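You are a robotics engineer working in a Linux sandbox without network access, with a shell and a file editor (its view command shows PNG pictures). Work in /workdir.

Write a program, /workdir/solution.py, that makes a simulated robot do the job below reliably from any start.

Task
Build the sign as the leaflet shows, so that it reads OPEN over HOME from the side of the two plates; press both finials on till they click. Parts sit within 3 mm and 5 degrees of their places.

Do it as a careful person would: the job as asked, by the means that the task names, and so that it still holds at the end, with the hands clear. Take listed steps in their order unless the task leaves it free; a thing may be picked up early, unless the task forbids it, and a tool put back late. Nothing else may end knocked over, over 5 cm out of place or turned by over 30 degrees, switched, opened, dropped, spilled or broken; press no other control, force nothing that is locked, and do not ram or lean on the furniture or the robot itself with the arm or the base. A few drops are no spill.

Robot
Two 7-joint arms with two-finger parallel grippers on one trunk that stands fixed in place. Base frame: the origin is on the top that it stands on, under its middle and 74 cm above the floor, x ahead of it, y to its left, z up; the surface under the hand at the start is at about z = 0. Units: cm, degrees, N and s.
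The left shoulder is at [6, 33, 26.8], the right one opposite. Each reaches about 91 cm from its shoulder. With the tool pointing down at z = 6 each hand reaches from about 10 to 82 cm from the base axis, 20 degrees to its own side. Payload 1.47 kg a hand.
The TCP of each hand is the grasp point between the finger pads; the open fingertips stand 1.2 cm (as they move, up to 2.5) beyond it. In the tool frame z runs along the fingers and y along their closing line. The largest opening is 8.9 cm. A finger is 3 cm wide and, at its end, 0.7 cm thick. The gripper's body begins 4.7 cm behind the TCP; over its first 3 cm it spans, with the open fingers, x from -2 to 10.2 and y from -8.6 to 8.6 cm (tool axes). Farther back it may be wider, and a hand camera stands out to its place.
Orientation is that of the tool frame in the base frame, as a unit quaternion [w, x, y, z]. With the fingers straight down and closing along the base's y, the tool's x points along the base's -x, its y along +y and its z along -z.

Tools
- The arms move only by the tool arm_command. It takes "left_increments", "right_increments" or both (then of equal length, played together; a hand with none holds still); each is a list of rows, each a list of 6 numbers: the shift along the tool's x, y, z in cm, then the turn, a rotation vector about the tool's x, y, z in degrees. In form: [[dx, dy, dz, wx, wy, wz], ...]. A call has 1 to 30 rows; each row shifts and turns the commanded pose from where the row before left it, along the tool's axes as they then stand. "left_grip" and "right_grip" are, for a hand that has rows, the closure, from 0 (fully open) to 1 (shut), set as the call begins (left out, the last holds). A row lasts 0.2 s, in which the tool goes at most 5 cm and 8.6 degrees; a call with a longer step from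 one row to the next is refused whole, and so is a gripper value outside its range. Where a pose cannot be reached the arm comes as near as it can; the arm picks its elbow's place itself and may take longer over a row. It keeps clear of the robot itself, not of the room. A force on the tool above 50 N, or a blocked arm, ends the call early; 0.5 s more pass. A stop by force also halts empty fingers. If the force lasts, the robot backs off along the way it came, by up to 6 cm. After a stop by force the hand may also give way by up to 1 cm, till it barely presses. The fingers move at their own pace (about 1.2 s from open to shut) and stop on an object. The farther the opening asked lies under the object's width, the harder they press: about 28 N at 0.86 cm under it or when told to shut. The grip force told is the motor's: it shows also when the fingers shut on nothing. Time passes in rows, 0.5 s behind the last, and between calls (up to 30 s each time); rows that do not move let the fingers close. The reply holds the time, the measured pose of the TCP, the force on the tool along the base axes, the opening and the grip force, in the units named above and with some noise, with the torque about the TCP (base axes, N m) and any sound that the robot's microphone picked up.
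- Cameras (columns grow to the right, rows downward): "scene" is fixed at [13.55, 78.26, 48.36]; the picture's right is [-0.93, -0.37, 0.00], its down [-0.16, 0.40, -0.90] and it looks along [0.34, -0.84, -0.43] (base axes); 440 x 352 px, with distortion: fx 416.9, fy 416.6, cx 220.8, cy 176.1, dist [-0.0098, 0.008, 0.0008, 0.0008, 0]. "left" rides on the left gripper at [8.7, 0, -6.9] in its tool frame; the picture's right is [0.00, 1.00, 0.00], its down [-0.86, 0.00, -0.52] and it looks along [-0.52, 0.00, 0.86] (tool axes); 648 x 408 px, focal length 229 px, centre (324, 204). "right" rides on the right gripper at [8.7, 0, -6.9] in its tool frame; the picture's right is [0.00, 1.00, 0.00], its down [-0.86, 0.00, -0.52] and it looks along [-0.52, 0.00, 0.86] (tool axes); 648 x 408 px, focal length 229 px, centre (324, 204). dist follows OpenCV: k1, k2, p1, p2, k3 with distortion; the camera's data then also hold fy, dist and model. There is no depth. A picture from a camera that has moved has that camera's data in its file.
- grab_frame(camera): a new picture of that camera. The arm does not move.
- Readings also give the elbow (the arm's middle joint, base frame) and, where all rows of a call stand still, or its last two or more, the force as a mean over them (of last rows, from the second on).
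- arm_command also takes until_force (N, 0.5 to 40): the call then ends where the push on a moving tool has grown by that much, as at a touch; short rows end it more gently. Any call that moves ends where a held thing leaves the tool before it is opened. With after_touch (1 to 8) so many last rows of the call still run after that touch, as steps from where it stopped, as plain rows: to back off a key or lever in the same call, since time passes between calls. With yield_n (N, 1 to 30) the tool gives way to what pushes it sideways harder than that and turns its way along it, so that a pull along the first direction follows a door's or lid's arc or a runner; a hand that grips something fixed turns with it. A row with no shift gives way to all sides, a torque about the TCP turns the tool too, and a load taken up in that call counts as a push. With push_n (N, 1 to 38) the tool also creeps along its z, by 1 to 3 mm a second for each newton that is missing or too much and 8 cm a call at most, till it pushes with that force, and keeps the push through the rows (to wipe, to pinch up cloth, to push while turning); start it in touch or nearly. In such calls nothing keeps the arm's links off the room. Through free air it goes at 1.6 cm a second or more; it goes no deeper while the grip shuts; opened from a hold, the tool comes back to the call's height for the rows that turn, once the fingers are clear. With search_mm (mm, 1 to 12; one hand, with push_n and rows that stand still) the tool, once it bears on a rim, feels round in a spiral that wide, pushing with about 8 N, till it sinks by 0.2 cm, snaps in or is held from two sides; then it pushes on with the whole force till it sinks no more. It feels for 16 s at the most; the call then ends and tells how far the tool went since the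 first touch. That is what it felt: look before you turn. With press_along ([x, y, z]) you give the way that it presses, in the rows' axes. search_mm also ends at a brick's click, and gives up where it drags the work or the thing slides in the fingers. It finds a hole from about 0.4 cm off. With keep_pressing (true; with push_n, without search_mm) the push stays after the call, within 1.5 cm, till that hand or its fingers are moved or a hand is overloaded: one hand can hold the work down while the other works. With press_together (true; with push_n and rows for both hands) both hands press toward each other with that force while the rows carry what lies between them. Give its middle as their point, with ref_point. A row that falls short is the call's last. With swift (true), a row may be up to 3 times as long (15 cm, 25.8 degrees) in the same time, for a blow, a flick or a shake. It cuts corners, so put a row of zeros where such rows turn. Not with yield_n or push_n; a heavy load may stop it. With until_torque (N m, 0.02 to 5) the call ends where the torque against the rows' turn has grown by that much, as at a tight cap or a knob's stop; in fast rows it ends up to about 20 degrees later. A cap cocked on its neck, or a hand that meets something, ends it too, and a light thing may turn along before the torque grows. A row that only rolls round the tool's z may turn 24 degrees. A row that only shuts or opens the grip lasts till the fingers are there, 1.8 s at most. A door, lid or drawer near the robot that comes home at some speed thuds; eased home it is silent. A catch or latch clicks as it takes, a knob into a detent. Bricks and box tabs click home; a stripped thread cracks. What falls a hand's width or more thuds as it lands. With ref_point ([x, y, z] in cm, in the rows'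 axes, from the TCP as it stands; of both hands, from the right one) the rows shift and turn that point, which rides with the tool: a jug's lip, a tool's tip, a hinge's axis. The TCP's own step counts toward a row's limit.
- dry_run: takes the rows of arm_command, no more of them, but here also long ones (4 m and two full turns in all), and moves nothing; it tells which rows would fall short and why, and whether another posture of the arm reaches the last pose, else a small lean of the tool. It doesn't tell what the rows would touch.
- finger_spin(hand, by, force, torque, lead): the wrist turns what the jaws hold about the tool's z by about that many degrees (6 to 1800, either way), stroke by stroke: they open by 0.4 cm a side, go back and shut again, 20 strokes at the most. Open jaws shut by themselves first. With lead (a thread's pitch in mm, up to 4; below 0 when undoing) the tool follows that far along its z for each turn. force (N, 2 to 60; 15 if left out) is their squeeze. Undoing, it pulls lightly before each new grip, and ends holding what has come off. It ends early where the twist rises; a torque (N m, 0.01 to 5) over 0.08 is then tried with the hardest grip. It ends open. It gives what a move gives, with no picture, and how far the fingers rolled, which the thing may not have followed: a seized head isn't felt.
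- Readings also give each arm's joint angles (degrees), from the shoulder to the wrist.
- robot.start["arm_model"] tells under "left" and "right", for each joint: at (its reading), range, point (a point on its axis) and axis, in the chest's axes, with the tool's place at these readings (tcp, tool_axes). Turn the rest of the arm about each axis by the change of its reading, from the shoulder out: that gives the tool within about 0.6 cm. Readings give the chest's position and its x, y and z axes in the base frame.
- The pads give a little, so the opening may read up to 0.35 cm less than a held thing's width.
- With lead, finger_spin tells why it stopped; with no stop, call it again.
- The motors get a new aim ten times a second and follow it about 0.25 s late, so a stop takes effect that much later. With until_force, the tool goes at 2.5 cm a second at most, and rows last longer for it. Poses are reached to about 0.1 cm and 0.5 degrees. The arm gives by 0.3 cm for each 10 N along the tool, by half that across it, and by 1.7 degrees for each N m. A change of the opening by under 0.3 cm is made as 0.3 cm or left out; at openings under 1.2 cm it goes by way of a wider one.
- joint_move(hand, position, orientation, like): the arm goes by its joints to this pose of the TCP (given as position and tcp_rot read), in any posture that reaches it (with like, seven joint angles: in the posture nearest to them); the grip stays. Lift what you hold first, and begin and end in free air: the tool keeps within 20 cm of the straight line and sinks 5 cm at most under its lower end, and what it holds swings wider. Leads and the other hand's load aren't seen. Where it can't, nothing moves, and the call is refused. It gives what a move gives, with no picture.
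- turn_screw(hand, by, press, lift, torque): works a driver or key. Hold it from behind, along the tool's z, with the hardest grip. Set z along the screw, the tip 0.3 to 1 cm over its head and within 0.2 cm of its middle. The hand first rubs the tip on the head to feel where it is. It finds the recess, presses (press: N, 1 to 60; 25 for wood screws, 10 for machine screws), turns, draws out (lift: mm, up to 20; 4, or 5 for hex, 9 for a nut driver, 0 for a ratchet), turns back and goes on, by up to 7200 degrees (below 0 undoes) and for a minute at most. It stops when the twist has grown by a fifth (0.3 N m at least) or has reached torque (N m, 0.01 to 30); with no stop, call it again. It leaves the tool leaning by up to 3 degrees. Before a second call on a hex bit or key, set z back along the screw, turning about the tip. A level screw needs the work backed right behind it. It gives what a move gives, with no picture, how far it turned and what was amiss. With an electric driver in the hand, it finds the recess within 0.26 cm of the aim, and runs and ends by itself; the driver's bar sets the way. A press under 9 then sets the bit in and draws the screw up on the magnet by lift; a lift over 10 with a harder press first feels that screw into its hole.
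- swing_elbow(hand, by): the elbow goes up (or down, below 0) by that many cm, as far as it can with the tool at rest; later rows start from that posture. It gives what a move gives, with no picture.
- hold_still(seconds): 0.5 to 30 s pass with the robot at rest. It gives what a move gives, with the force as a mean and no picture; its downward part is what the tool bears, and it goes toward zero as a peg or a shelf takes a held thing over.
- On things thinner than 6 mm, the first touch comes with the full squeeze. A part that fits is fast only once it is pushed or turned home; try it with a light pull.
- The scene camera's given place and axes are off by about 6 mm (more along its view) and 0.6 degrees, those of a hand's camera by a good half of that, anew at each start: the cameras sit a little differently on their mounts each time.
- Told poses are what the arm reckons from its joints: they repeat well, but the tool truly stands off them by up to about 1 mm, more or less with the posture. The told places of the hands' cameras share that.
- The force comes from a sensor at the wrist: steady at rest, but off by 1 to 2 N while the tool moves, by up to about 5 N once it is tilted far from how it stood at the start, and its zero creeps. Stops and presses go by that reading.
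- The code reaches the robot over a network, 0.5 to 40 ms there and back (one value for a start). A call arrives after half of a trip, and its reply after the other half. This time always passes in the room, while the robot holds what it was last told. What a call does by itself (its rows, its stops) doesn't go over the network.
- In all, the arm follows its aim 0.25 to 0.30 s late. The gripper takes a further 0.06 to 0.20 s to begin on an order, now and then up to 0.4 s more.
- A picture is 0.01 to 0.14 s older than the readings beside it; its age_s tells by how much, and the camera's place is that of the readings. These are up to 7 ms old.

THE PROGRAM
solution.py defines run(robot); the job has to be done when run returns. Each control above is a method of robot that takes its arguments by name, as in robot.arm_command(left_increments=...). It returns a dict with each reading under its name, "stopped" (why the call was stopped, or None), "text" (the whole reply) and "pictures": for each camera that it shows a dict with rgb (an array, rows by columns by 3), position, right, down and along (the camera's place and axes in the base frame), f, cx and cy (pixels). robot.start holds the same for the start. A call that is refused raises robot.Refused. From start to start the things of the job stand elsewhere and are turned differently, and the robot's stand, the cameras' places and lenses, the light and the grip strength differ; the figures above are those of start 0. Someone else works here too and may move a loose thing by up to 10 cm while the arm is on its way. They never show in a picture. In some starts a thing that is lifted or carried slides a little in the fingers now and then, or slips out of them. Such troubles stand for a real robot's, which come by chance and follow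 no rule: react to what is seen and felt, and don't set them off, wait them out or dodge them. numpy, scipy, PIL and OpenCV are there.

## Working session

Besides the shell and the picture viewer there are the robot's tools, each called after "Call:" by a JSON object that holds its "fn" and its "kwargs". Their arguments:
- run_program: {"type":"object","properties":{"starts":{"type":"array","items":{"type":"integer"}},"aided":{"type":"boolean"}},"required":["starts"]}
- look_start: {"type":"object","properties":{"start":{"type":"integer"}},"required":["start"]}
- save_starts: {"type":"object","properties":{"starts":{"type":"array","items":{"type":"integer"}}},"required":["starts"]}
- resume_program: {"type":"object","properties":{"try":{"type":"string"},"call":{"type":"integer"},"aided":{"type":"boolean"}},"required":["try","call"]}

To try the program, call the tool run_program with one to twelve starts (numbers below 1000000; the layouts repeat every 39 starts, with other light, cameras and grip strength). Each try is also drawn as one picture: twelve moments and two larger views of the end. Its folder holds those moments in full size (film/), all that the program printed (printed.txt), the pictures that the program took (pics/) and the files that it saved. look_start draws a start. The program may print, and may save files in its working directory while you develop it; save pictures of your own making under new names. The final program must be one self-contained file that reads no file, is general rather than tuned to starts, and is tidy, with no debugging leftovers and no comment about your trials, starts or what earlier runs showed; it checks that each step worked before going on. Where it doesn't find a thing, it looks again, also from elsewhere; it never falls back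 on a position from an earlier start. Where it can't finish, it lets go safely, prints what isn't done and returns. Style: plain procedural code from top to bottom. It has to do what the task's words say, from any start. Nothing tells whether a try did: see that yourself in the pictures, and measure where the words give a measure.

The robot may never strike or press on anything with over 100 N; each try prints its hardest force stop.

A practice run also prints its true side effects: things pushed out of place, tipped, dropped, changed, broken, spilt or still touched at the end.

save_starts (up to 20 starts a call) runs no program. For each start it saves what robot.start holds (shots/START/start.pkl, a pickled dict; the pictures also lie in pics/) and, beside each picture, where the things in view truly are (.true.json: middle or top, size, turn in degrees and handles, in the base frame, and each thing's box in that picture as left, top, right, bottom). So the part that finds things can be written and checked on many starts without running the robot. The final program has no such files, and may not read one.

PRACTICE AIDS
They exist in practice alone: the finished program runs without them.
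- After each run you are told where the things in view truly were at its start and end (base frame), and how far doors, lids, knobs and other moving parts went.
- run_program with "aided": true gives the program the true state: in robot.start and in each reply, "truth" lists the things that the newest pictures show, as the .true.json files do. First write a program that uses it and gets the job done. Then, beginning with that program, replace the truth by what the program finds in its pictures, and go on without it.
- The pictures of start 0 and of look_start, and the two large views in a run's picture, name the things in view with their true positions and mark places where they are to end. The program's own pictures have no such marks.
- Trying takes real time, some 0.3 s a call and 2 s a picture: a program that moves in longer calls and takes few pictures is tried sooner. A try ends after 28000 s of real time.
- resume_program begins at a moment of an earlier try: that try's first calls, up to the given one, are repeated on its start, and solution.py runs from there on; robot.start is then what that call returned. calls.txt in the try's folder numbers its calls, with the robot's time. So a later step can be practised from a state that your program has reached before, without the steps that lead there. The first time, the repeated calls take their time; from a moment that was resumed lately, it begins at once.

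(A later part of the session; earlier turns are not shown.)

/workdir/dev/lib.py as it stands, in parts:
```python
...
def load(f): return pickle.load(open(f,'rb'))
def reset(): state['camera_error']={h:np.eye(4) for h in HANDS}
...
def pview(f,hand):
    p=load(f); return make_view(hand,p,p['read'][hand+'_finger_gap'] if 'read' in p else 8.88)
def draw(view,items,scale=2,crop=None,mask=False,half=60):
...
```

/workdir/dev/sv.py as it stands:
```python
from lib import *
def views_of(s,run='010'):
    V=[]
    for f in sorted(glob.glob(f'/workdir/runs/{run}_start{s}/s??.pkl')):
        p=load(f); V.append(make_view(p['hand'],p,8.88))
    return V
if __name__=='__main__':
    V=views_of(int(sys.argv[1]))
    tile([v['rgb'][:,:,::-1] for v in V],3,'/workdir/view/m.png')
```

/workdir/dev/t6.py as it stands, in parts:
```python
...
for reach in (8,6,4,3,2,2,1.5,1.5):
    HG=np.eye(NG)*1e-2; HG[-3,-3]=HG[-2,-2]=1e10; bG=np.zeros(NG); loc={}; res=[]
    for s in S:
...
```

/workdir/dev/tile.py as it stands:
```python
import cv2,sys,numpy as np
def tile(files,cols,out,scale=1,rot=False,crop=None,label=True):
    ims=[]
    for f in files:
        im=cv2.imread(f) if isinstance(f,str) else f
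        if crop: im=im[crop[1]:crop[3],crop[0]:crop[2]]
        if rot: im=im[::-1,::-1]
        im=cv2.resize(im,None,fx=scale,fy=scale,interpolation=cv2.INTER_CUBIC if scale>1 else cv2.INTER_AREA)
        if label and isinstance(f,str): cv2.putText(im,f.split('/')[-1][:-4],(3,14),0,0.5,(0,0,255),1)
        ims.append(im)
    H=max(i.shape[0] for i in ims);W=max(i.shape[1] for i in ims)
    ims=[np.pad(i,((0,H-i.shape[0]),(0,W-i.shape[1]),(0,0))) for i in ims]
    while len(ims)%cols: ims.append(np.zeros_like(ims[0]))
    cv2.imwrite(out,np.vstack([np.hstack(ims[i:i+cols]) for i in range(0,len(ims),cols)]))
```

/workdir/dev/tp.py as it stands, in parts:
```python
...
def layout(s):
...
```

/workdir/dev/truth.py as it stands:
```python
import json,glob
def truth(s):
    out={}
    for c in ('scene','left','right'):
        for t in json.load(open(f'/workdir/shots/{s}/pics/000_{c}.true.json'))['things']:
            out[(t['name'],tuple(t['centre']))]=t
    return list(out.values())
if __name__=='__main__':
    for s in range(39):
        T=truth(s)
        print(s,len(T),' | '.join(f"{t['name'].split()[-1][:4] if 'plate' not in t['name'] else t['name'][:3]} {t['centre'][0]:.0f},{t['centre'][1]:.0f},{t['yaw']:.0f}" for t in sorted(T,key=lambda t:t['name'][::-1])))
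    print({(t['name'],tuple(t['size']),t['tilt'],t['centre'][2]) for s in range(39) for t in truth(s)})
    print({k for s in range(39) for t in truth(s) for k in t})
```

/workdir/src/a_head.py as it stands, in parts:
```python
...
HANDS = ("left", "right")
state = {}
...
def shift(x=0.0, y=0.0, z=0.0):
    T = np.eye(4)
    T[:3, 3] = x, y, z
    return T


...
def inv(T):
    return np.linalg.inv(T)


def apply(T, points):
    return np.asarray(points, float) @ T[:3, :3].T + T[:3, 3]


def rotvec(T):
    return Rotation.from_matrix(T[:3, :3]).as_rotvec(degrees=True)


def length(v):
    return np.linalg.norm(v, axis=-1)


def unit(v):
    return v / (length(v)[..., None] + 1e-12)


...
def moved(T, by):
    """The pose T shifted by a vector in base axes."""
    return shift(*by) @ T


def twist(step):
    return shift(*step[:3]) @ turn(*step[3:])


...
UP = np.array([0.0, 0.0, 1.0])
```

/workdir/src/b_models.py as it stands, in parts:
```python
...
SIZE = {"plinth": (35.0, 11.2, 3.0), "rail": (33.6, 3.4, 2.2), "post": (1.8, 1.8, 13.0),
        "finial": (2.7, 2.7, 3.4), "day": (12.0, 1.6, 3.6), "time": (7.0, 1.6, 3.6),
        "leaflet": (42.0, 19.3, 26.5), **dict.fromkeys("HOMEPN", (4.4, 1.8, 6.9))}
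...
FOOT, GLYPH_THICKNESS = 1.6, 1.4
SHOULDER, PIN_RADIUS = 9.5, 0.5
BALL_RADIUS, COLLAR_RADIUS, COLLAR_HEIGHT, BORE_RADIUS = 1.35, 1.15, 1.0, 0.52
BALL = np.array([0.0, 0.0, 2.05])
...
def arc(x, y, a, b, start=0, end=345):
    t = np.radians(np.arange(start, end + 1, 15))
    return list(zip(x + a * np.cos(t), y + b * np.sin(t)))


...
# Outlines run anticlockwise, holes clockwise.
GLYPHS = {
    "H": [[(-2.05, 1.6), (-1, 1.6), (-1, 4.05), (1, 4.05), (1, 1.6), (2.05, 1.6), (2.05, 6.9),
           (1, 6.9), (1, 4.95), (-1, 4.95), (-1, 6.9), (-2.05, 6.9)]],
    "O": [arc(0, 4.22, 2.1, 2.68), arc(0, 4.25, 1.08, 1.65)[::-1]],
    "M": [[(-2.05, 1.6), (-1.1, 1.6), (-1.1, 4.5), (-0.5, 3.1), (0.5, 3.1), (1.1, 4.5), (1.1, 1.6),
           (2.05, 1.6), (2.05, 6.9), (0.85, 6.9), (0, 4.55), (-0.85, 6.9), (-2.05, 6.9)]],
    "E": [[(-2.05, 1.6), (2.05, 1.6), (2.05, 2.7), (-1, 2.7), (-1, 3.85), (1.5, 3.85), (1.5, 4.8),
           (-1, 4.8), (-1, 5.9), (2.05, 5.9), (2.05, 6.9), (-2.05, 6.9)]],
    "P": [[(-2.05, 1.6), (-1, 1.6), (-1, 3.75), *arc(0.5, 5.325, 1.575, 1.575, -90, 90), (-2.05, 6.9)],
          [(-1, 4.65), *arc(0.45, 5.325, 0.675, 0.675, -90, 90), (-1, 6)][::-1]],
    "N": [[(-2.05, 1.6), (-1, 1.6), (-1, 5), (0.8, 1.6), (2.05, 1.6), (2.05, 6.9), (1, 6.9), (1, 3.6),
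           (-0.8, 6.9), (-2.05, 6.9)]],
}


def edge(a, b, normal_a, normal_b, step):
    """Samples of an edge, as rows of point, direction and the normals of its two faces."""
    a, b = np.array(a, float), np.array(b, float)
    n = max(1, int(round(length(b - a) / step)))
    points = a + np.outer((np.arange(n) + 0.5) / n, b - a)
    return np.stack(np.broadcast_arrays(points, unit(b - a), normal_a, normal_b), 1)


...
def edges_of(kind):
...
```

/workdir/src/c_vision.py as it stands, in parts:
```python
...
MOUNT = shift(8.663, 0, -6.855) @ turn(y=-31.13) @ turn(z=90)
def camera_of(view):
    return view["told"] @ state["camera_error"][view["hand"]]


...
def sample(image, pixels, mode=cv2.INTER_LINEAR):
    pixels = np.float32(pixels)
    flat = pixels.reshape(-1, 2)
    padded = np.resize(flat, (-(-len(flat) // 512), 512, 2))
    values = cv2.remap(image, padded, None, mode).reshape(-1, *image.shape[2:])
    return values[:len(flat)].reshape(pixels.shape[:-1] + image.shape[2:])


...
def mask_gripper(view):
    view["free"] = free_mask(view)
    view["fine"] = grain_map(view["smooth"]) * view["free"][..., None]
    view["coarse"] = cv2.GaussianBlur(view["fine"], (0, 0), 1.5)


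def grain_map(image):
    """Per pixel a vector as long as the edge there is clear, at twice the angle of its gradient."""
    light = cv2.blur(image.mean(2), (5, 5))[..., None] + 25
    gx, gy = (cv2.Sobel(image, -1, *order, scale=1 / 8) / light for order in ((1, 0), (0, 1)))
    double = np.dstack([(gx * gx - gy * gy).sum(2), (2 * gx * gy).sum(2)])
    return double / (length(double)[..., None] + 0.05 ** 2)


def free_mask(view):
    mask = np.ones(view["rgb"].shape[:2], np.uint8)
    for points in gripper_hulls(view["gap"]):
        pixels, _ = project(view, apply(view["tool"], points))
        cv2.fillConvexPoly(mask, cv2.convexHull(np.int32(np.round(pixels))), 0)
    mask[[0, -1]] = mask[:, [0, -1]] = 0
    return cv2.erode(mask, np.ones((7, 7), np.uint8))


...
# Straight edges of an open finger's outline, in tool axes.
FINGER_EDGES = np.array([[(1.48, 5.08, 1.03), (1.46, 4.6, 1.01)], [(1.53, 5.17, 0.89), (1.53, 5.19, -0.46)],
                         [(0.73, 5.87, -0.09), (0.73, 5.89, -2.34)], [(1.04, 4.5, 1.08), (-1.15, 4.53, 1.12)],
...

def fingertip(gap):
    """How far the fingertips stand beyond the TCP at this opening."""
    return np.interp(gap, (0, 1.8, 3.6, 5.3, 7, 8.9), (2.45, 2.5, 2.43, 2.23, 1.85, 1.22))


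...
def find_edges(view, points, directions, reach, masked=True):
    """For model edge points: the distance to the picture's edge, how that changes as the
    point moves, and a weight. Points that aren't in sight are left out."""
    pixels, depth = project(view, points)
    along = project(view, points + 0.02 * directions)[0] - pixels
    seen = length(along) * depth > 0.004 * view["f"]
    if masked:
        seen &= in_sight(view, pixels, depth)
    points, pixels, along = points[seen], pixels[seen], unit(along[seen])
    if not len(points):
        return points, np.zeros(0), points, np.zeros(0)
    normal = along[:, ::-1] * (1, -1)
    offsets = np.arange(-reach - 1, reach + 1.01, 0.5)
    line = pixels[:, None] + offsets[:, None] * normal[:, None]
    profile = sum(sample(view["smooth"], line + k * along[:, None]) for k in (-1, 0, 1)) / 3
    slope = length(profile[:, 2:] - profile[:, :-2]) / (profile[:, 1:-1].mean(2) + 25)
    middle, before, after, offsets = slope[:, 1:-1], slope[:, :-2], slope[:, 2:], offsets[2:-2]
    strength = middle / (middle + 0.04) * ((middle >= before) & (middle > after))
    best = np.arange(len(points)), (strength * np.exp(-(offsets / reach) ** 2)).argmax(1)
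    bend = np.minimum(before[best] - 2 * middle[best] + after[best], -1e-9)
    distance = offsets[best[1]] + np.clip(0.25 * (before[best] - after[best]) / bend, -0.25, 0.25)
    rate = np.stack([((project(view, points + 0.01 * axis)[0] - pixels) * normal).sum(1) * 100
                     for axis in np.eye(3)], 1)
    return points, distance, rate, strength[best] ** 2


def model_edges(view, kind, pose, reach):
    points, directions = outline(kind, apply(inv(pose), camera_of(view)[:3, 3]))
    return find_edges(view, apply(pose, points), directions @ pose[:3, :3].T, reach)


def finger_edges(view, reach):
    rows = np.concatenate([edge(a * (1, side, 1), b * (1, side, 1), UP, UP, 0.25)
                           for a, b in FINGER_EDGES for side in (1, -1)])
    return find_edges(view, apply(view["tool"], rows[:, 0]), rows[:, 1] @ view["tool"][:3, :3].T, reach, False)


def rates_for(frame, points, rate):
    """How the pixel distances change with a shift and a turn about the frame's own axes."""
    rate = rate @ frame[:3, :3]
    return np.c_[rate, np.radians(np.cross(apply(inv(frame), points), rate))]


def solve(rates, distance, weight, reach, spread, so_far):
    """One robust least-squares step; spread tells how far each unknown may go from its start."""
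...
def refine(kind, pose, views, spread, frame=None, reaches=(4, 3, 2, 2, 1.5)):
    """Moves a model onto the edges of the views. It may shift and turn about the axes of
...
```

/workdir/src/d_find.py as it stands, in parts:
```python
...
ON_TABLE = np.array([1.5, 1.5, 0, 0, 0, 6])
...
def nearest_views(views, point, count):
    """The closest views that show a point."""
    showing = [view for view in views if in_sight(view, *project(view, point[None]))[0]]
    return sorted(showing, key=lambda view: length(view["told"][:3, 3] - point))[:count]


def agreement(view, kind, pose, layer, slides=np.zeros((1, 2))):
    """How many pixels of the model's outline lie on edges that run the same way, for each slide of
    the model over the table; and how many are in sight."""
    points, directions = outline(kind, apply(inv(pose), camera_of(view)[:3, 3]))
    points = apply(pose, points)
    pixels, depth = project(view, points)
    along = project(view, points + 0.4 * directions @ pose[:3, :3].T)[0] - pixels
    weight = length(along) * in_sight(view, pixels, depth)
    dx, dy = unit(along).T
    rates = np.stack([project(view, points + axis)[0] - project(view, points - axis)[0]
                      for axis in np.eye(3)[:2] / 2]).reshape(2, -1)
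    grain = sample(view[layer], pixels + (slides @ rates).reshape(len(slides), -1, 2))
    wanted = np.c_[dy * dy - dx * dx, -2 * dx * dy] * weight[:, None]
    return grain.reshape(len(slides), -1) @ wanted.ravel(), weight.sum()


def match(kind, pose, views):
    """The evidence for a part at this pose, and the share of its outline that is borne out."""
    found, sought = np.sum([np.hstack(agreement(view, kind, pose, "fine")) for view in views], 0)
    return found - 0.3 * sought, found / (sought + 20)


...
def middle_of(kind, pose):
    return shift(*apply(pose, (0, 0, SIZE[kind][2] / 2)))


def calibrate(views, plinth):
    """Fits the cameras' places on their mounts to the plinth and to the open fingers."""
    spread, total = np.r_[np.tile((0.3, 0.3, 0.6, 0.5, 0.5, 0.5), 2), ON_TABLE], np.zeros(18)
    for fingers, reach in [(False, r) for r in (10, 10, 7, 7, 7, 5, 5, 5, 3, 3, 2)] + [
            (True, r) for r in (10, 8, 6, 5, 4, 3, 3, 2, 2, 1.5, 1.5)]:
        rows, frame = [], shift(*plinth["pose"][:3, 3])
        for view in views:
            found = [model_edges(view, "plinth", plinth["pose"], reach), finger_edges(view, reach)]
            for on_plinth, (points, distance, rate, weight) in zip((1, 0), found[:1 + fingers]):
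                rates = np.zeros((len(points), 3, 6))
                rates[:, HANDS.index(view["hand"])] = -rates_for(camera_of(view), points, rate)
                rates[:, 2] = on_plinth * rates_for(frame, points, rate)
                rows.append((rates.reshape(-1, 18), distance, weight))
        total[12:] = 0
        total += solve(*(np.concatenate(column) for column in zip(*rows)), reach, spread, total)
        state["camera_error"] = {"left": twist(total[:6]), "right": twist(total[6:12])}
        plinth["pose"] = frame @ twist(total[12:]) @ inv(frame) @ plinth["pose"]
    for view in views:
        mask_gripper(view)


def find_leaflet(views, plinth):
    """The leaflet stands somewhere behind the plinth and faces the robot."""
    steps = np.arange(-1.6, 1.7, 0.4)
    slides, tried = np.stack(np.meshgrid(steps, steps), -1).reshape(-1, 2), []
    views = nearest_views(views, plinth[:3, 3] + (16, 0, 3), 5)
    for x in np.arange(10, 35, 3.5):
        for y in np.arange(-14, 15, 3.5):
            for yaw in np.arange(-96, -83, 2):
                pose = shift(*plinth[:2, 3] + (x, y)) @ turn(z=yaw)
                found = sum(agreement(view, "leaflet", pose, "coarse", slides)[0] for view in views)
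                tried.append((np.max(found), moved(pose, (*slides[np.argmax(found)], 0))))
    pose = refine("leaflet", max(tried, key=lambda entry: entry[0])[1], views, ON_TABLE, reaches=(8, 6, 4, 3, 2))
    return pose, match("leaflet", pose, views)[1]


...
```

View /workdir/view/m.png

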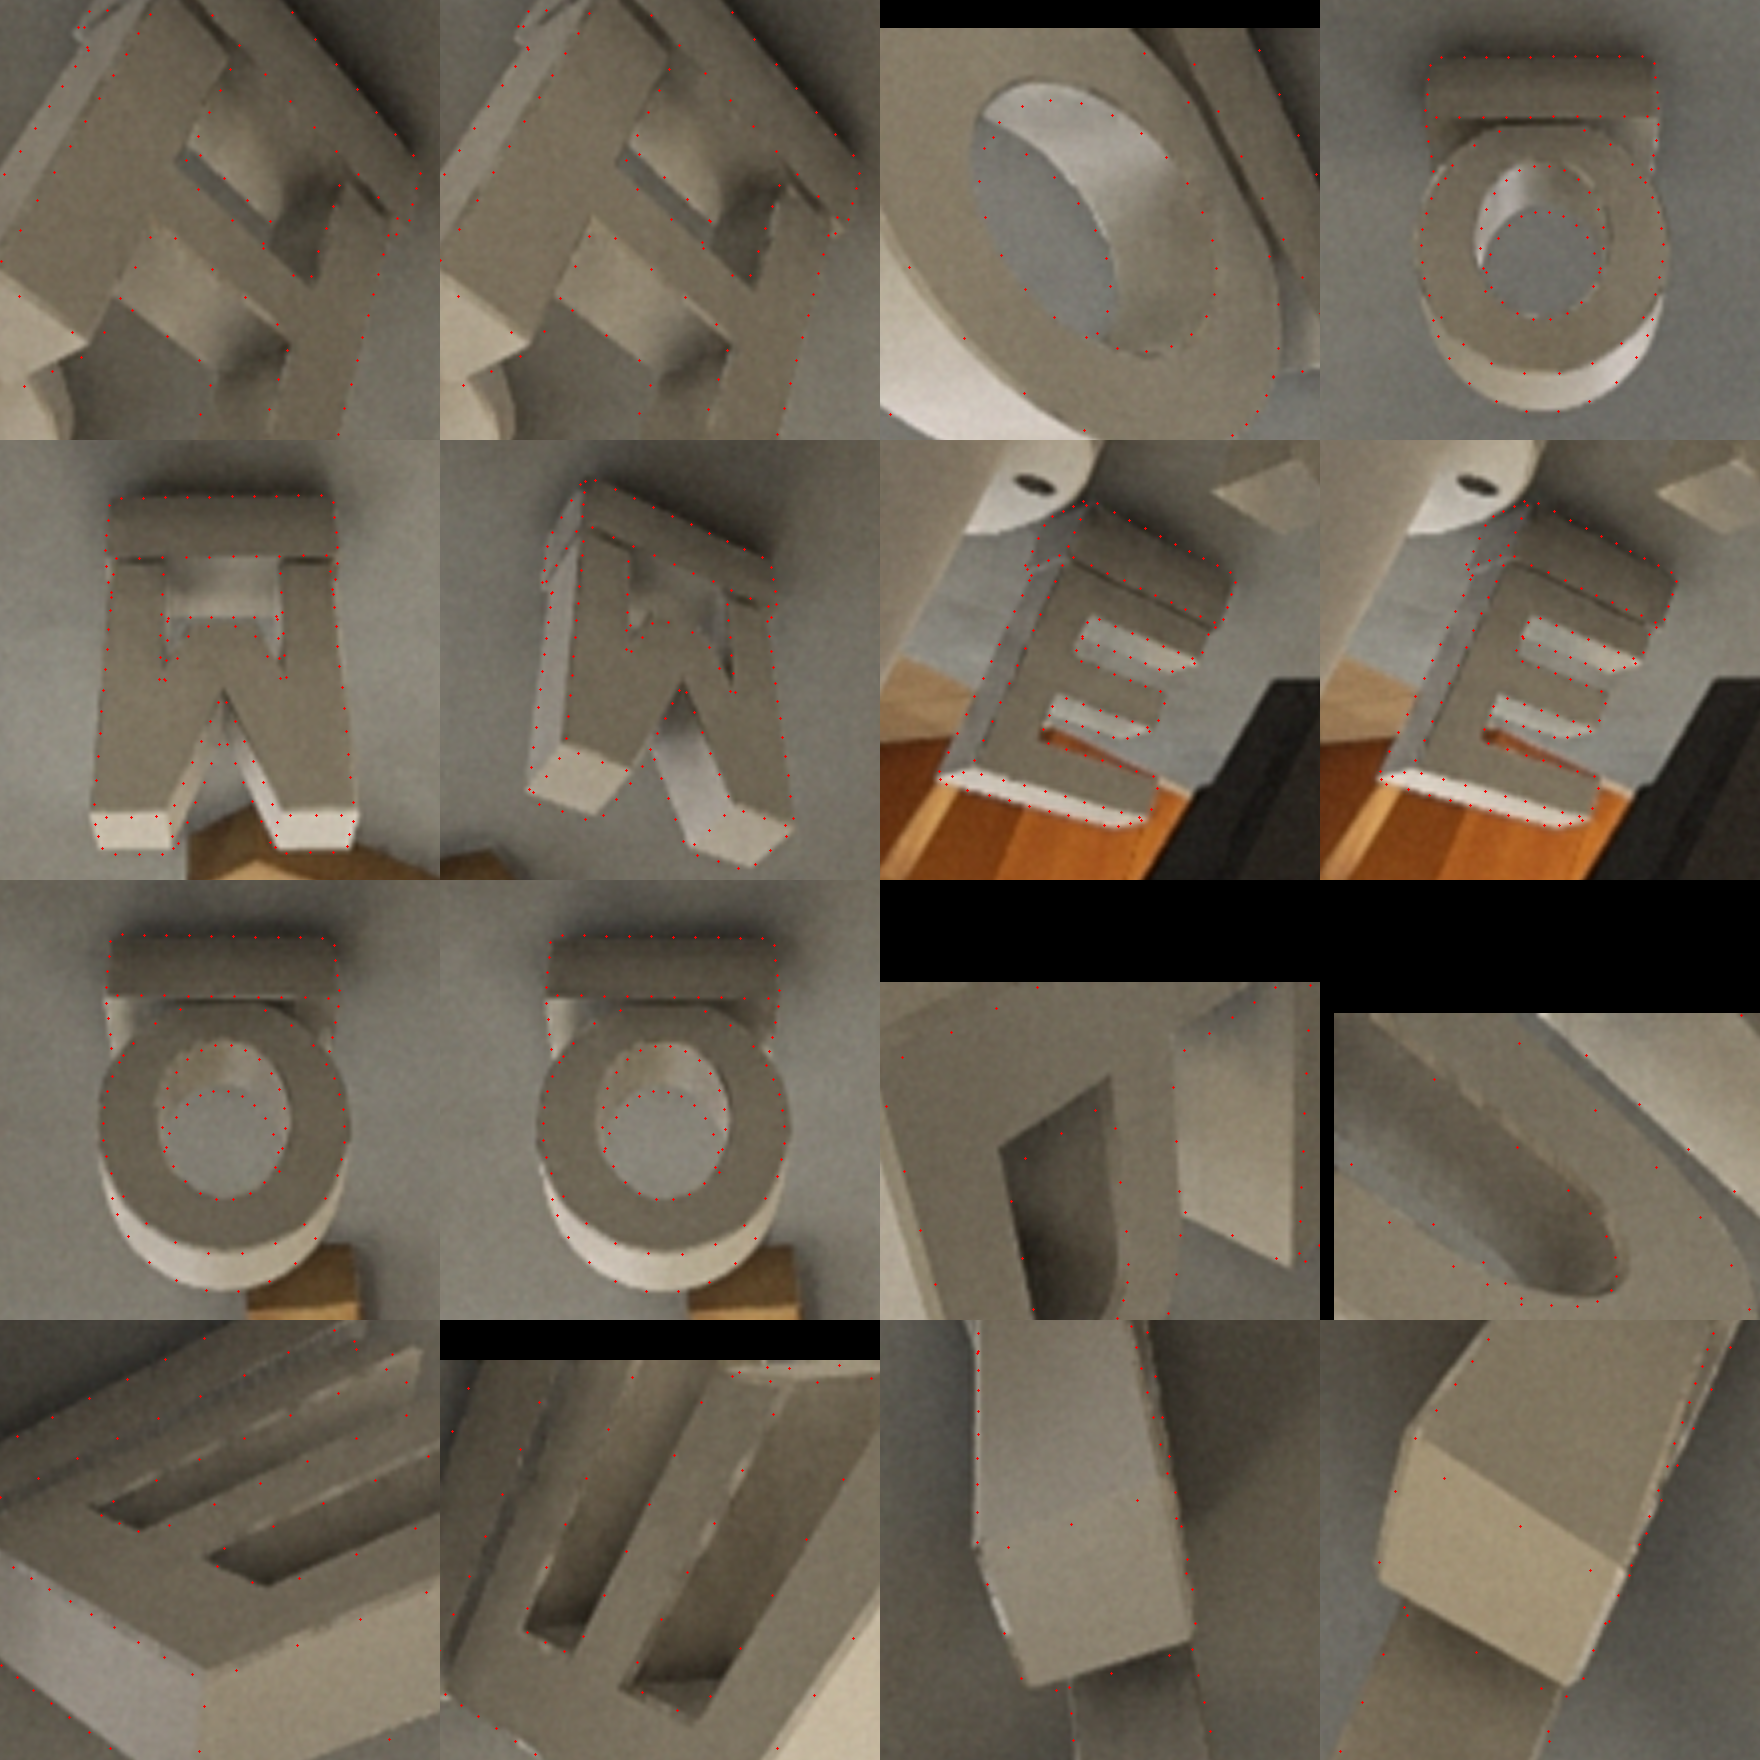

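```bash
cd /workdir; python - <<'E'
s=open('/workdir/src/d_find.py').read()
a=s.index('def calibrate'); b=s.index('def find_leaflet')
s=s[:a]+'''def camera_shift(views):
    """The shift of a camera on its mount that best lays the open fingers' outline on its pictures."""
    grain = cv2.GaussianBlur(grain_map(np.mean([view["smooth"] for view in views], 0)), (0, 0), 1.5)
    shifts = np.mgrid[-0.9:0.91:0.1, -0.9:0.91:0.1, -1.6:1.61:0.2].reshape(3, -1).T
    rows = finger_outline()
    ends = [apply(inv(MOUNT), rows[:, 0] + k * rows[:, 1]) - shifts[:, None] for k in (0, 0.1)]
    pixels, ahead = (p[..., :2] / p[..., 2:] * views[0]["f"] + views[0]["centre"] for p in ends)
    return shifts[(sample(grain, pixels) * grain_across(unit(ahead - pixels))).sum((1, 2)).argmax()]


def calibrate(views, plinth):
    """Fits the cameras' places on their mounts to the open fingers and to the plinth."""
    spread, total = np.r_[np.tile((0.3, 0.3, 0.6, 0.4, 0.4, 0.4), 2), ON_TABLE], np.zeros(18)
    for i, hand in enumerate(HANDS):
        total[6 * i:6 * i + 3] = camera_shift([view for view in views if view["hand"] == hand])
    for reach in np.repeat((8, 5, 3, 2, 1.5), 3):
        state["camera_error"] = {"left": twist(total[:6]), "right": twist(total[6:12])}
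        rows, frame = [], shift(*plinth["pose"][:3, 3])
        for view in views:
            found = finger_edges(view, min(reach, 3)), model_edges(view, "plinth", plinth["pose"], reach)
            for on_plinth, (points, distance, rate, weight) in enumerate(found):
                rates = np.zeros((len(points), 3, 6))
                rates[:, HANDS.index(view["hand"])] = -rates_for(camera_of(view), points, rate)
                rates[:, 2] = on_plinth * rates_for(frame, points, rate)
                rows.append((rates.reshape(-1, 18), distance, weight))
        total[12:] = 0
        total += solve(*(np.concatenate(column) for column in zip(*rows)), reach, spread, total)
        plinth["pose"] = frame @ twist(total[12:]) @ inv(frame) @ plinth["pose"]
    for view in views:
        mask_gripper(view)


'''+s[b:]
s=s.replace('''    dx, dy = unit(along).T
''','').replace('''    wanted = np.c_[dy * dy - dx * dx, -2 * dx * dy] * weight[:, None]
''','''    wanted = grain_across(unit(along)) * weight[:, None]
''')
open('/workdir/src/d_find.py','w').write(s)
s=open('/workdir/src/c_vision.py').read()
s=s.replace('''def finger_edges(view, reach):
    rows = np.concatenate([edge(a * (1, side, 1), b * (1, side, 1), UP, UP, 0.25)
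                           for a, b in FINGER_EDGES for side in (1, -1)])
''','''def finger_outline():
    return np.concatenate([edge(a * (1, side, 1), b * (1, side, 1), UP, UP, 0.25)
                           for a, b in FINGER_EDGES for side in (1, -1)])


def finger_edges(view, reach):
    rows = finger_outline()
''')
s=s.replace('''def free_mask(view):''','''def grain_across(along):
    """The grain that edges with these directions in the picture have."""
    dx, dy = along[..., 0], along[..., 1]
    return np.stack([dy * dy - dx * dx, -2 * dx * dy], -1)


def free_mask(view):''')
open('/workdir/src/c_vision.py','w').write(s)
E
cd dev; cat > t9.py <<'E'
from tp import *
from scipy.optimize import least_squares
S=[0,3,5,7,19,20,21,22,23,24,29,30]
rows={}
def collect(V,L):
    for k,T in L:
        if k in('leaflet','plinth'): continue
        c=middle_of(k,T); near=[v for v in nearest_views(V,c[:3,3],6) if length(v['told'][:3,3]-c[:3,3])>11]
        if not near: continue
        T=refine(k,T,near,ON_TABLE,c)
        if match(k,T,near)[1]<.42: continue
        for v in near:
            P,d,r,w=model_edges(v,k,T,2); rows.setdefault(k,[]).append(np.c_[apply(inv(T),P),r@T[:3,:3],d,w])
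for s in S:
    reset(); V=views_of(s); L,_=layout(s); pl={'kind':'plinth','pose':moved(dict(L)['plinth'],(.4,-.4,0))}; calibrate(V,pl)
    print(s,[np.r_[E[:3,3],rotvec(E)].round(2).tolist() for E in state['camera_error'].values()],(pl['pose']-dict(L)['plinth'])[:2,3])
    pickle.dump(state['camera_error'],open(f'/workdir/runs/010_start{s}/cam.pkl','wb'))
    if s!=7: collect(V,L)
pickle.dump({k:np.concatenate(v) for k,v in rows.items()},open('rows.pkl','wb'))
E
python t9.py; cat > t10.py <<'E'
from lib import *
from scipy.optimize import least_squares
R=load('rows.pkl')
def fit(A,d,w): return least_squares(lambda x:np.r_[(A@x-d)*w**.5,x*3],np.zeros(A.shape[1]),jac=lambda x:np.r_[A*w[:,None]**.5,np.eye(len(x))*3],loss='cauchy',f_scale=.4).x
for k in 'HOMEPN':
    a=R[k]; P,r,d,w=a[:,:3],a[:,3:6],a[:,6],a[:,7]
    segs=[(np.array(p),np.array(q)) for loop in GLYPHS[k] for p,q in zip(loop,loop[1:]+loop[:1])]
    A=np.zeros((len(d),len(segs)+4)); foot=P[:,2]<FOOT+.01; xz=P[:,[0,2]]
    for j,(p,q) in enumerate(segs):
        t=unit(q-p); n=np.array([t[1],-t[0]]); on=(abs((xz-p)@n)<.01)&((xz-p)@t>.01)&((xz-q)@t<-.01)&~foot
        A[on,j]=r[on][:,[0,2]]@n
    face=~foot&(abs(abs(P[:,1])-GLYPH_THICKNESS/2)<.01); A[face,-4]=r[face,1]*np.sign(P[face,1])
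    for j,(ax,val) in enumerate(((0,2.2),(1,.9),(2,FOOT))):
        on=foot&(abs(abs(P[:,ax])-val)<.01); A[on,-3+j]=r[on,ax]*np.sign(P[on,ax])
    x=fit(A,d,w); print(k,'half thick, foot x y z',x[-4:])
    print('   ',' '.join(f"{tuple(((p+q)/2).round(1))}{np.round(np.array([unit(q-p)[1],-unit(q-p)[0]])*x[j],2).tolist()}" for j,(p,q) in enumerate(segs) if (A[:,j]!=0).sum()>20 and (length(p-q)>.8 or j%3==0)).replace(' [','[').replace(', ',','))
for k in('day','time','post','rail'):
    a=R[k]; P,r,d,w=a[:,:3],a[:,3:6],a[:,6],a[:,7]; W,D,H=SIZE[k]; H=SHOULDER if k=='post' else H
    A=np.stack([(abs(abs(P[:,ax])-val)<.01)*r[:,ax]*np.sign(P[:,ax]) for ax,val in((0,W/2),(1,D/2),(2,H))],1)
    if k=='post':
        pin=P[:,2]>SHOULDER+.1; A=np.c_[A,pin*(r[:,:2]*unit(P[:,:2])).sum(1),(P[:,2]>12.5)*r[:,2]]
    if k=='rail':
        hole=(length(abs(P[:,:2])-(15,0))<.6); slot=(abs(P[:,1])<1)&(abs(P[:,0])<12)
        A=np.c_[A,hole*(r[:,:2]*unit(abs(P[:,:2])-(15,0))*np.sign(P[:,:2])).sum(1),hole*r[:,0]*np.sign(P[:,0]),slot*(abs(P[:,1])>.94)*r[:,1]*np.sign(P[:,1]),slot*(abs(P[:,1])<.94)*r[:,0]*np.sign((P[:,0]%6.2)-3.1)]
    print(k,fit(A,d,w))
a=R['finial']; P,r,d,w=a[:,:3],a[:,3:6],a[:,6],a[:,7]; ball=abs(length(P-BALL)-BALL_RADIUS)<.005; rad=length(P[:,:2]); rr=(r[:,:2]*unit(P[:,:2])).sum(1)
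print('finial ball r, collar r, bottom z, top z, bore',fit(np.c_[ball*(r*unit(P-BALL)).sum(1),(~ball&(rad>1))*rr,(~ball&(P[:,2]<.01))*r[:,2],(~ball&(P[:,2]>.99))*r[:,2],(~ball&(rad<.6))*rr],d,w))
E
python t10.py
```

```text
0 [[-0.0, 0.26, -0.08, 0.44, 0.07, 0.07], [-0.18, 0.12, -0.3, 0.2, -0.15, 0.46]] [ 0.088 -0.082]
3 [[0.13, -0.26, -0.32, -0.19, -0.28, 0.24], [0.07, 0.06, -0.78, -0.04, 0.13, -0.17]] [ 0.133 -0.076]
5 [[0.01, 0.09, 0.01, 0.62, -0.47, 0.02], [-0.19, 0.21, -0.84, -0.41, -0.18, 0.08]] [-0.049 -0.065]
7 [[0.19, 0.09, -0.41, -0.19, -0.14, 0.24], [0.04, 0.05, -0.04, -0.11, -0.09, 0.34]] [-0.1    0.063]
19 [[-0.34, -0.26, -0.38, -0.03, -0.16, -0.7], [-0.04, 0.46, 1.12, -0.08, -0.19, 0.16]] [0.059 0.036]
20 [[0.08, 0.01, 0.1, 0.54, -0.08, -0.18], [-0.07, -0.44, 0.01, 0.25, 0.42, 0.0]] [0.143 0.029]
21 [[-0.15, -0.04, -0.6, -0.15, -0.27, 0.2], [0.47, 0.11, 0.37, -0.3, 0.18, 0.01]] [-0.024 -0.01 ]
22 [[0.22, 0.02, -0.47, -0.39, -0.02, -0.17], [0.14, -0.13, -0.37, -0.23, 0.34, 0.47]] [0.097 0.079]
23 [[0.01, 0.05, -0.22, -0.05, 0.01, -0.09], [-0.25, 0.06, -0.54, -0.14, 0.09, -0.03]] [ 0.032 -0.053]
24 [[0.17, -0.07, -0.25, 0.03, -0.21, -0.09], [0.18, -0.28, 0.06, -0.09, -0.01, -0.01]] [ 0.06  -0.139]
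29 [[0.27, 0.15, 0.34, -0.19, 0.2, 0.03], [0.1, 0.11, 0.69, -0.09, 0.03, -0.06]] [ 0.11  -0.039]
30 [[-0.18, -0.1, -0.14, 0.08, 0.12, -0.05], [0.17, -0.23, 0.06, -0.22, 0.22, -0.02]] [ 0.014 -0.027]
H half thick, foot x y z [ 0.009  0.002 -0.001  0.03 ]
    (-1.0,2.8)[-0.05,0.0] (0.0,4.0)[0.0,-0.0] (1.0,2.8)[0.05,0.0] (2.0,4.2)[0.02,-0.0] (1.5,6.9)[-0.0,-0.03] (1.0,5.9)[0.05,0.0] (0.0,5.0)[0.0,0.04] (-1.0,5.9)[-0.08,0.0] (-1.5,6.9)[-0.0,-0.02] (-2.0,4.2)[-0.05,-0.0]
O half thick, foot x y z [-0.    -0.01  -0.003  0.061]
    (2.1,4.6)[0.06,0.01] (1.3,6.3)[0.03,0.03] (-0.3,6.9)[0.0,-0.0] (-1.7,5.8)[-0.04,0.02] (-2.1,3.9)[-0.09,-0.01] (-1.3,2.1)[-0.01,-0.01] (1.7,2.6)[0.06,-0.03] (1.0,3.6)[0.03,-0.01] (0.4,2.7)[0.01,-0.01] (-0.4,2.7)[-0.03,-0.05] (-1.0,3.6)[-0.03,-0.01] (-1.0,4.9)[-0.03,0.01] (-0.4,5.8)[0.02,-0.03] (0.4,5.8)[-0.01,-0.02] (1.0,4.9)[0.03,0.01]
M half thick, foot x y z [ 0.009 -0.011 -0.009  0.013]
    (-1.1,3.0)[0.03,-0.0] (-0.8,3.8)[-0.03,-0.01] (0.0,3.1)[-0.0,0.01] (0.8,3.8)[0.03,-0.01] (1.1,3.0)[-0.04,-0.0] (2.0,4.2)[0.02,-0.0] (1.4,6.9)[0.0,0.01] (0.4,5.7)[0.01,-0.0] (-0.4,5.7)[-0.01,-0.0] (-1.4,6.9)[-0.0,-0.01] (-2.0,4.2)[-0.03,-0.0]
E half thick, foot x y z [ 0.015 -0.013 -0.007  0.004]
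    (2.0,2.2)[0.04,-0.0] (0.5,2.7)[0.0,0.1] (-1.0,3.3)[-0.03,0.0] (0.2,3.8)[0.0,-0.01] (1.5,4.3)[-0.0,0.0] (0.2,4.8)[0.0,0.12] (-1.0,5.4)[-0.03,0.0] (0.5,5.9)[-0.0,0.04] (2.0,6.4)[0.03,-0.0] (0.0,6.9)[-0.0,-0.02] (-2.0,4.2)[-0.01,-0.0]
P half thick, foot x y z [ 0.009 -0.012 -0.001  0.035]
    (-1.0,2.7)[-0.02,0.0] (-0.2,3.8)[0.0,-0.1] (0.7,3.8)[0.01,-0.08] (1.7,4.4)[0.03,-0.02] (2.0,5.5)[-0.01,-0.0] (1.5,6.6)[-0.01,-0.01] (-0.8,6.9)[-0.0,-0.01] (-2.0,4.2)[0.02,0.0] (-0.3,6.0)[0.0,-0.11] (0.5,6.0)[-0.02,-0.12] (1.0,5.7)[-0.05,-0.04] (1.1,5.2)[-0.02,0.0] (0.9,4.8)[-0.02,0.03] (-0.3,4.6)[0.0,0.03] (-1.0,5.3)[0.03,-0.0]
N half thick, foot x y z [ 0.001 -0.007 -0.006  0.004]
    (-1.0,3.3)[-0.05,0.0] (-0.1,3.3)[0.03,0.02] (2.0,4.2)[0.02,-0.0] (1.5,6.9)[-0.0,-0.0] (1.0,5.2)[0.05,0.0] (0.1,5.2)[-0.01,-0.01] (-1.4,6.9)[-0.0,-0.02] (-2.0,4.2)[-0.03,-0.0]
day [-0.031 -0.027 -0.023]
time [-0.032 -0.035 -0.027]
post [-0.092 -0.016 -0.107 -0.056  0.066]
rail [-0.02  -0.009  0.    -0.103  0.009 -0.074 -0.08 ]
finial ball r, collar r, bottom z, top z, bore [-0.059 -0.074  0.065 -0.099  0.072]
```

```bash
cd /workdir; python - <<'E'
s=open('/workdir/src/c_vision.py').read()
s=s.replace('''    slope = length(profile[:, 2:] - profile[:, :-2]) / (profile[:, 1:-1].mean(2) + 25)
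''','''    slope = length(profile[:, 2:] - profile[:, :-2]) / (profile.mean((1, 2))[:, None] + 25)
''')
open('/workdir/src/c_vision.py','w').write(s)
s=open('/workdir/src/b_models.py').read()
a=s.index('GLYPHS = {'); b=s.index('def edge(')
s=s[:a]+'''GLYPHS = {
    "H": [[(-2.08, 1.6), (-1.05, 1.6), (-1.05, 4.05), (1.05, 4.05), (1.05, 1.6), (2.08, 1.6), (2.08, 6.9),
           (1.05, 6.9), (1.05, 5), (-1.05, 5), (-1.05, 6.9), (-2.08, 6.9)]],
    "O": [arc(0, 4.22, 2.16, 2.68), arc(0, 4.22, 1.1, 1.65)[::-1]],
    "M": [[(-2.08, 1.6), (-1.07, 1.6), (-1.07, 4.4), (-0.53, 3.1), (0.53, 3.1), (1.07, 4.4), (1.07, 1.6),
           (2.08, 1.6), (2.08, 6.9), (0.85, 6.9), (0, 4.55), (-0.85, 6.9), (-2.08, 6.9)]],
    "E": [[(-2.08, 1.6), (2.08, 1.6), (2.08, 2.8), (-1.04, 2.8), (-1.04, 3.85), (1.5, 3.85), (1.5, 4.9),
           (-1.04, 4.9), (-1.04, 5.92), (2.08, 5.92), (2.08, 6.9), (-2.08, 6.9)]],
    "P": [[(-2.05, 1.6), (-1, 1.6), (-1, 3.66), *arc(0.45, 5.28, 1.62, 1.62, -90, 90), (-2.05, 6.9)],
          [(-1, 4.68), *arc(0.45, 5.28, 0.6, 0.6, -90, 90), (-1, 5.88)][::-1]],
    "N": [[(-2.08, 1.6), (-1.05, 1.6), (-1.05, 5.1), (0.83, 1.6), (2.08, 1.6), (2.08, 6.9), (1.05, 6.9),
           (1.05, 3.45), (-0.82, 6.9), (-2.08, 6.9)]],
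}


'''+s[b:]
open('/workdir/src/b_models.py','w').write(s)
E
cd dev; sed -i 's/HG\[-3,-3\]=HG\[-2,-2\]=1e10;/HG[-3,-3]=HG[-2,-2]=1e10;/; s/calibrate(data\[s\]\[.V.\],data\[s\]\[.parts.\],(2,2))/[p.update(pose=refine(p["kind"],p["pose"],data[s]["V"],ON_TABLE)) for p in data[s]["parts"]]/' t6.py; python t6.py 0 | grep -v '^[0-9]* \[\[' | tail -3;  python t9.py >/dev/null; python t10.py | grep -v '^    '
```

```text
1.5 [ 0. -0.  0.] [0.25, 0.11, 0.13, 0.21, 0.15, 0.33]
[[[1.5, -5.14, 1.03], [1.5, -4.66, 1.03]], [[1.51, -5.2, 0.87], [1.5, -5.22, -0.47]], [[0.71, -5.9, -0.1], [0.7, -5.92, -2.35]], [[1.14, -4.43, 1.0], [-1.02, -4.46, 1.05]], [[-1.38, -4.43, 0.78], [-1.42, -4.44, -2.41]], [[0.6, -6.7, -3.47], [0.58, -7.44, -4.18]]]
[ 0.035 -0.001 -0.105 -0.031 -0.022  0.029] [0.179 0.198 0.44  0.268 0.202 0.241]
H half thick, foot x y z [-0.001  0.006 -0.007  0.038]
O half thick, foot x y z [-0.009 -0.013 -0.01   0.067]
M half thick, foot x y z [-0.002 -0.01  -0.023  0.019]
E half thick, foot x y z [ 0.002 -0.009 -0.014  0.008]
P half thick, foot x y z [-0.    -0.008 -0.011  0.048]
N half thick, foot x y z [-0.006 -0.007 -0.015  0.014]
day [-0.013 -0.026 -0.009]
time [-0.013 -0.028 -0.005]
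post [-0.04  -0.013 -0.102 -0.052  0.074]
rail [-0.013 -0.024  0.007 -0.034  0.009 -0.043 -0.044]
finial ball r, collar r, bottom z, top z, bore [-0.042 -0.045  0.032 -0.106  0.09 ]
```

```bash
cd /workdir; python - <<'E'
s=open('/workdir/src/c_vision.py').read()
a=s.index('FINGER_EDGES = '); b=s.index('def fingertip')
s=s[:a]+'''FINGER_EDGES = np.array([[(1.5, 5.14, 1.03), (1.5, 4.66, 1.03)], [(1.51, 5.2, 0.87), (1.5, 5.22, -0.47)],
                         [(0.71, 5.9, -0.1), (0.7, 5.92, -2.35)], [(1.14, 4.43, 1.0), (-1.02, 4.46, 1.05)],
                         [(-1.38, 4.43, 0.78), (-1.42, 4.44, -2.41)], [(0.6, 6.7, -3.47), (0.58, 7.44, -4.18)]])


'''+s[b:]
open('/workdir/src/c_vision.py','w').write(s)
E
cd dev; cat > t11.py <<'E'
from tp import *
from scipy.optimize import least_squares
import geo
S=[0,3,5,7,19,20,21,22,23,24,29,30]
E0=edges_of('plinth')
for gam in (1,1.5,2.2):
  out=[]
  for s in S:
    state['camera_error']=load(f'/workdir/runs/010_start{s}/cam.pkl'); V=views_of(s); L,_=layout(s)
    for v in V: v['smooth']=cv2.GaussianBlur(np.float32((v['rgb']/128.)**gam*128),(0,0),.7)
    res=[]
    for k in('plinth','day'):
      T=refine(k,dict(L)[k],V,ON_TABLE); rows=[]
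      for v in nearest_views(V,T[:3,3],6):
        T1=refine(k,T,[v],np.array([.1,.1,.1,.1,.1,.1]),reaches=(2,2))
        P,d,r,w=model_edges(v,k,T1,2); rows.append(np.c_[apply(inv(T1),P),r@T1[:3,:3],d,w])
      a=np.concatenate(rows); P,r,d,w=a[:,:3],a[:,3:6],a[:,6],a[:,7]
      if k=='day': A=np.c_[(abs(abs(P[:,1])-.8)<.01)*r[:,1]*np.sign(P[:,1])]
      else:
        row=(abs(P[:,1]-1.6)<1)&(abs(P[:,0])<12); ye=abs(abs(P[:,1]-1.6)-.95)<.01; pl=(abs(P[:,1]+3.6)<1)&(abs(P[:,0])<12); pe=abs(abs(P[:,1]+3.6)-.85)<.01; po=(abs(P[:,1]-1.6)<1)&(abs(abs(P[:,0])-15)<1)
        A=np.c_[(row&ye)*r[:,1]*np.sign(P[:,1]-1.6),(row&~ye)*r[:,0]*np.sign(P[:,0]%6.2-3.1),(pl&pe)*r[:,1]*np.sign(P[:,1]+3.6),(po&ye)*r[:,1]*np.sign(P[:,1]-1.6),(po&~ye)*r[:,0]*np.sign(P[:,0])*np.sign(abs(P[:,0])-15),
           (abs(abs(P[:,1])-5.6)<.01)*r[:,1]*np.sign(P[:,1]),(abs(abs(P[:,0])-17.5)<.01)*r[:,0]*np.sign(P[:,0]),row*r[:,1],pl*r[:,1],po*r[:,1],po*r[:,0]*np.sign(P[:,0]),pl*(P[:,0]<2)*r[:,0],pl*(P[:,0]>2)*r[:,0]]
      res+=list(least_squares(lambda x:np.r_[(A@x-d)*w**.5,x*3],np.zeros(A.shape[1]),loss='cauchy',f_scale=.4).x)
    out.append(res)
  print(gam,np.mean(out,0),'\n   ',np.std(out,0))
print('slot y, slot x, plate y, post y, post x, outer y, outer x | row shift, plate shift, post shift y, x, day x, time x | day half thickness')
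E
python t11.py
```

```text
1 [-0.017 -0.01  -0.022 -0.023 -0.019  0.007  0.013  0.001  0.002  0.001  0.004 -0.005  0.004 -0.02 ] 
    [0.01  0.008 0.01  0.011 0.01  0.009 0.007 0.002 0.001 0.004 0.003 0.006 0.004 0.012]
1.5 [-0.009 -0.002 -0.014 -0.013 -0.01   0.001  0.007  0.001  0.002  0.001  0.005 -0.003  0.003 -0.018] 
    [0.007 0.005 0.007 0.007 0.005 0.007 0.005 0.002 0.002 0.004 0.003 0.004 0.003 0.01 ]
2.2 [ 0.     0.008 -0.005 -0.001  0.002 -0.007  0.     0.001  0.003  0.002  0.006 -0.001  0.002 -0.018] 
    [0.005 0.003 0.005 0.005 0.002 0.004 0.005 0.001 0.002 0.004 0.003 0.002 0.002 0.009]
slot y, slot x, plate y, post y, post x, outer y, outer x | row shift, plate shift, post shift y, x, day x, time x | day half thickness
```

```bash
cd /workdir; python - <<'E'
s=open('/workdir/src/c_vision.py').read()
s=s.replace('''    mask_gripper(view)
    return view
''','''    view["linear"] = cv2.GaussianBlur(np.float32(picture["rgb"] / 128) ** 2.2, (0, 0), 0.7)
    mask_gripper(view)
    return view
''')
s=s.replace('''sample(view["smooth"], line + k''','''sample(view["linear"], line + k''').replace('[:, None] + 25)\n    middle','[:, None] + 0.1)\n    middle').replace('middle / (middle + 0.04)','middle / (middle + 0.08)')
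open('/workdir/src/c_vision.py','w').write(s)
E
cd dev; python t6.py 0 | grep -v '^[0-9]* \[\[' | tail -3;  python t9.py >/dev/null; python t10.py | grep -v '^    '
cat > t12.py <<'E'
from tp import *
reset()
V=[pview(f,'right') for f in sorted(glob.glob('/workdir/runs/006_start0/[pfr][loia]*.pkl'))]
state['camera_error']=load('/workdir/runs/010_start0/cam.pkl'); L,_=layout(0); ims=[]
for k,T in L:
    if k not in('post','finial'): continue
    c=middle_of(k,T); near=nearest_views(V,c[:3,3],3); T=refine(k,T,near,ON_TABLE,c)
    for v in near[:2]: ims.append(draw(v,[(k,T)],7,apply(T,(0,0,11.5 if k=='post' else 1.7)),half=32))
tile(ims,4,'/workdir/view/m.png',1)
E
python t12.py
```

```text
1.5 [ 0. -0.  0.] [0.28, 0.09, 0.11, 0.21, 0.1, 0.31]
[[[1.52, -5.13, 1.03], [1.52, -4.64, 1.03]], [[1.52, -5.2, 0.85], [1.51, -5.22, -0.49]], [[0.72, -5.9, -0.12], [0.71, -5.92, -2.36]], [[1.12, -4.43, 1.01], [-1.03, -4.45, 1.05]], [[-1.4, -4.43, 0.78], [-1.43, -4.44, -2.41]], [[0.61, -6.7, -3.46], [0.6, -7.44, -4.18]]]
[ 0.036 -0.002 -0.097 -0.028 -0.025  0.029] [0.179 0.198 0.44  0.269 0.201 0.24 ]
H half thick, foot x y z [-0.005  0.005 -0.013  0.031]
O half thick, foot x y z [-0.013 -0.015 -0.012  0.057]
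M half thick, foot x y z [-0.006 -0.011 -0.024  0.014]
E half thick, foot x y z [-0.005 -0.007 -0.019  0.005]
P half thick, foot x y z [-0.005 -0.007 -0.014  0.041]
N half thick, foot x y z [-0.01  -0.008 -0.015  0.011]
day [-0.005 -0.024  0.001]
time [-0.003 -0.022 -0.   ]
post [-0.016 -0.007 -0.097 -0.062  0.096]
rail [-0.02  -0.035  0.002  0.01   0.006 -0.027 -0.024]
finial ball r, collar r, bottom z, top z, bore [-0.029 -0.029  0.017 -0.116  0.136]
```

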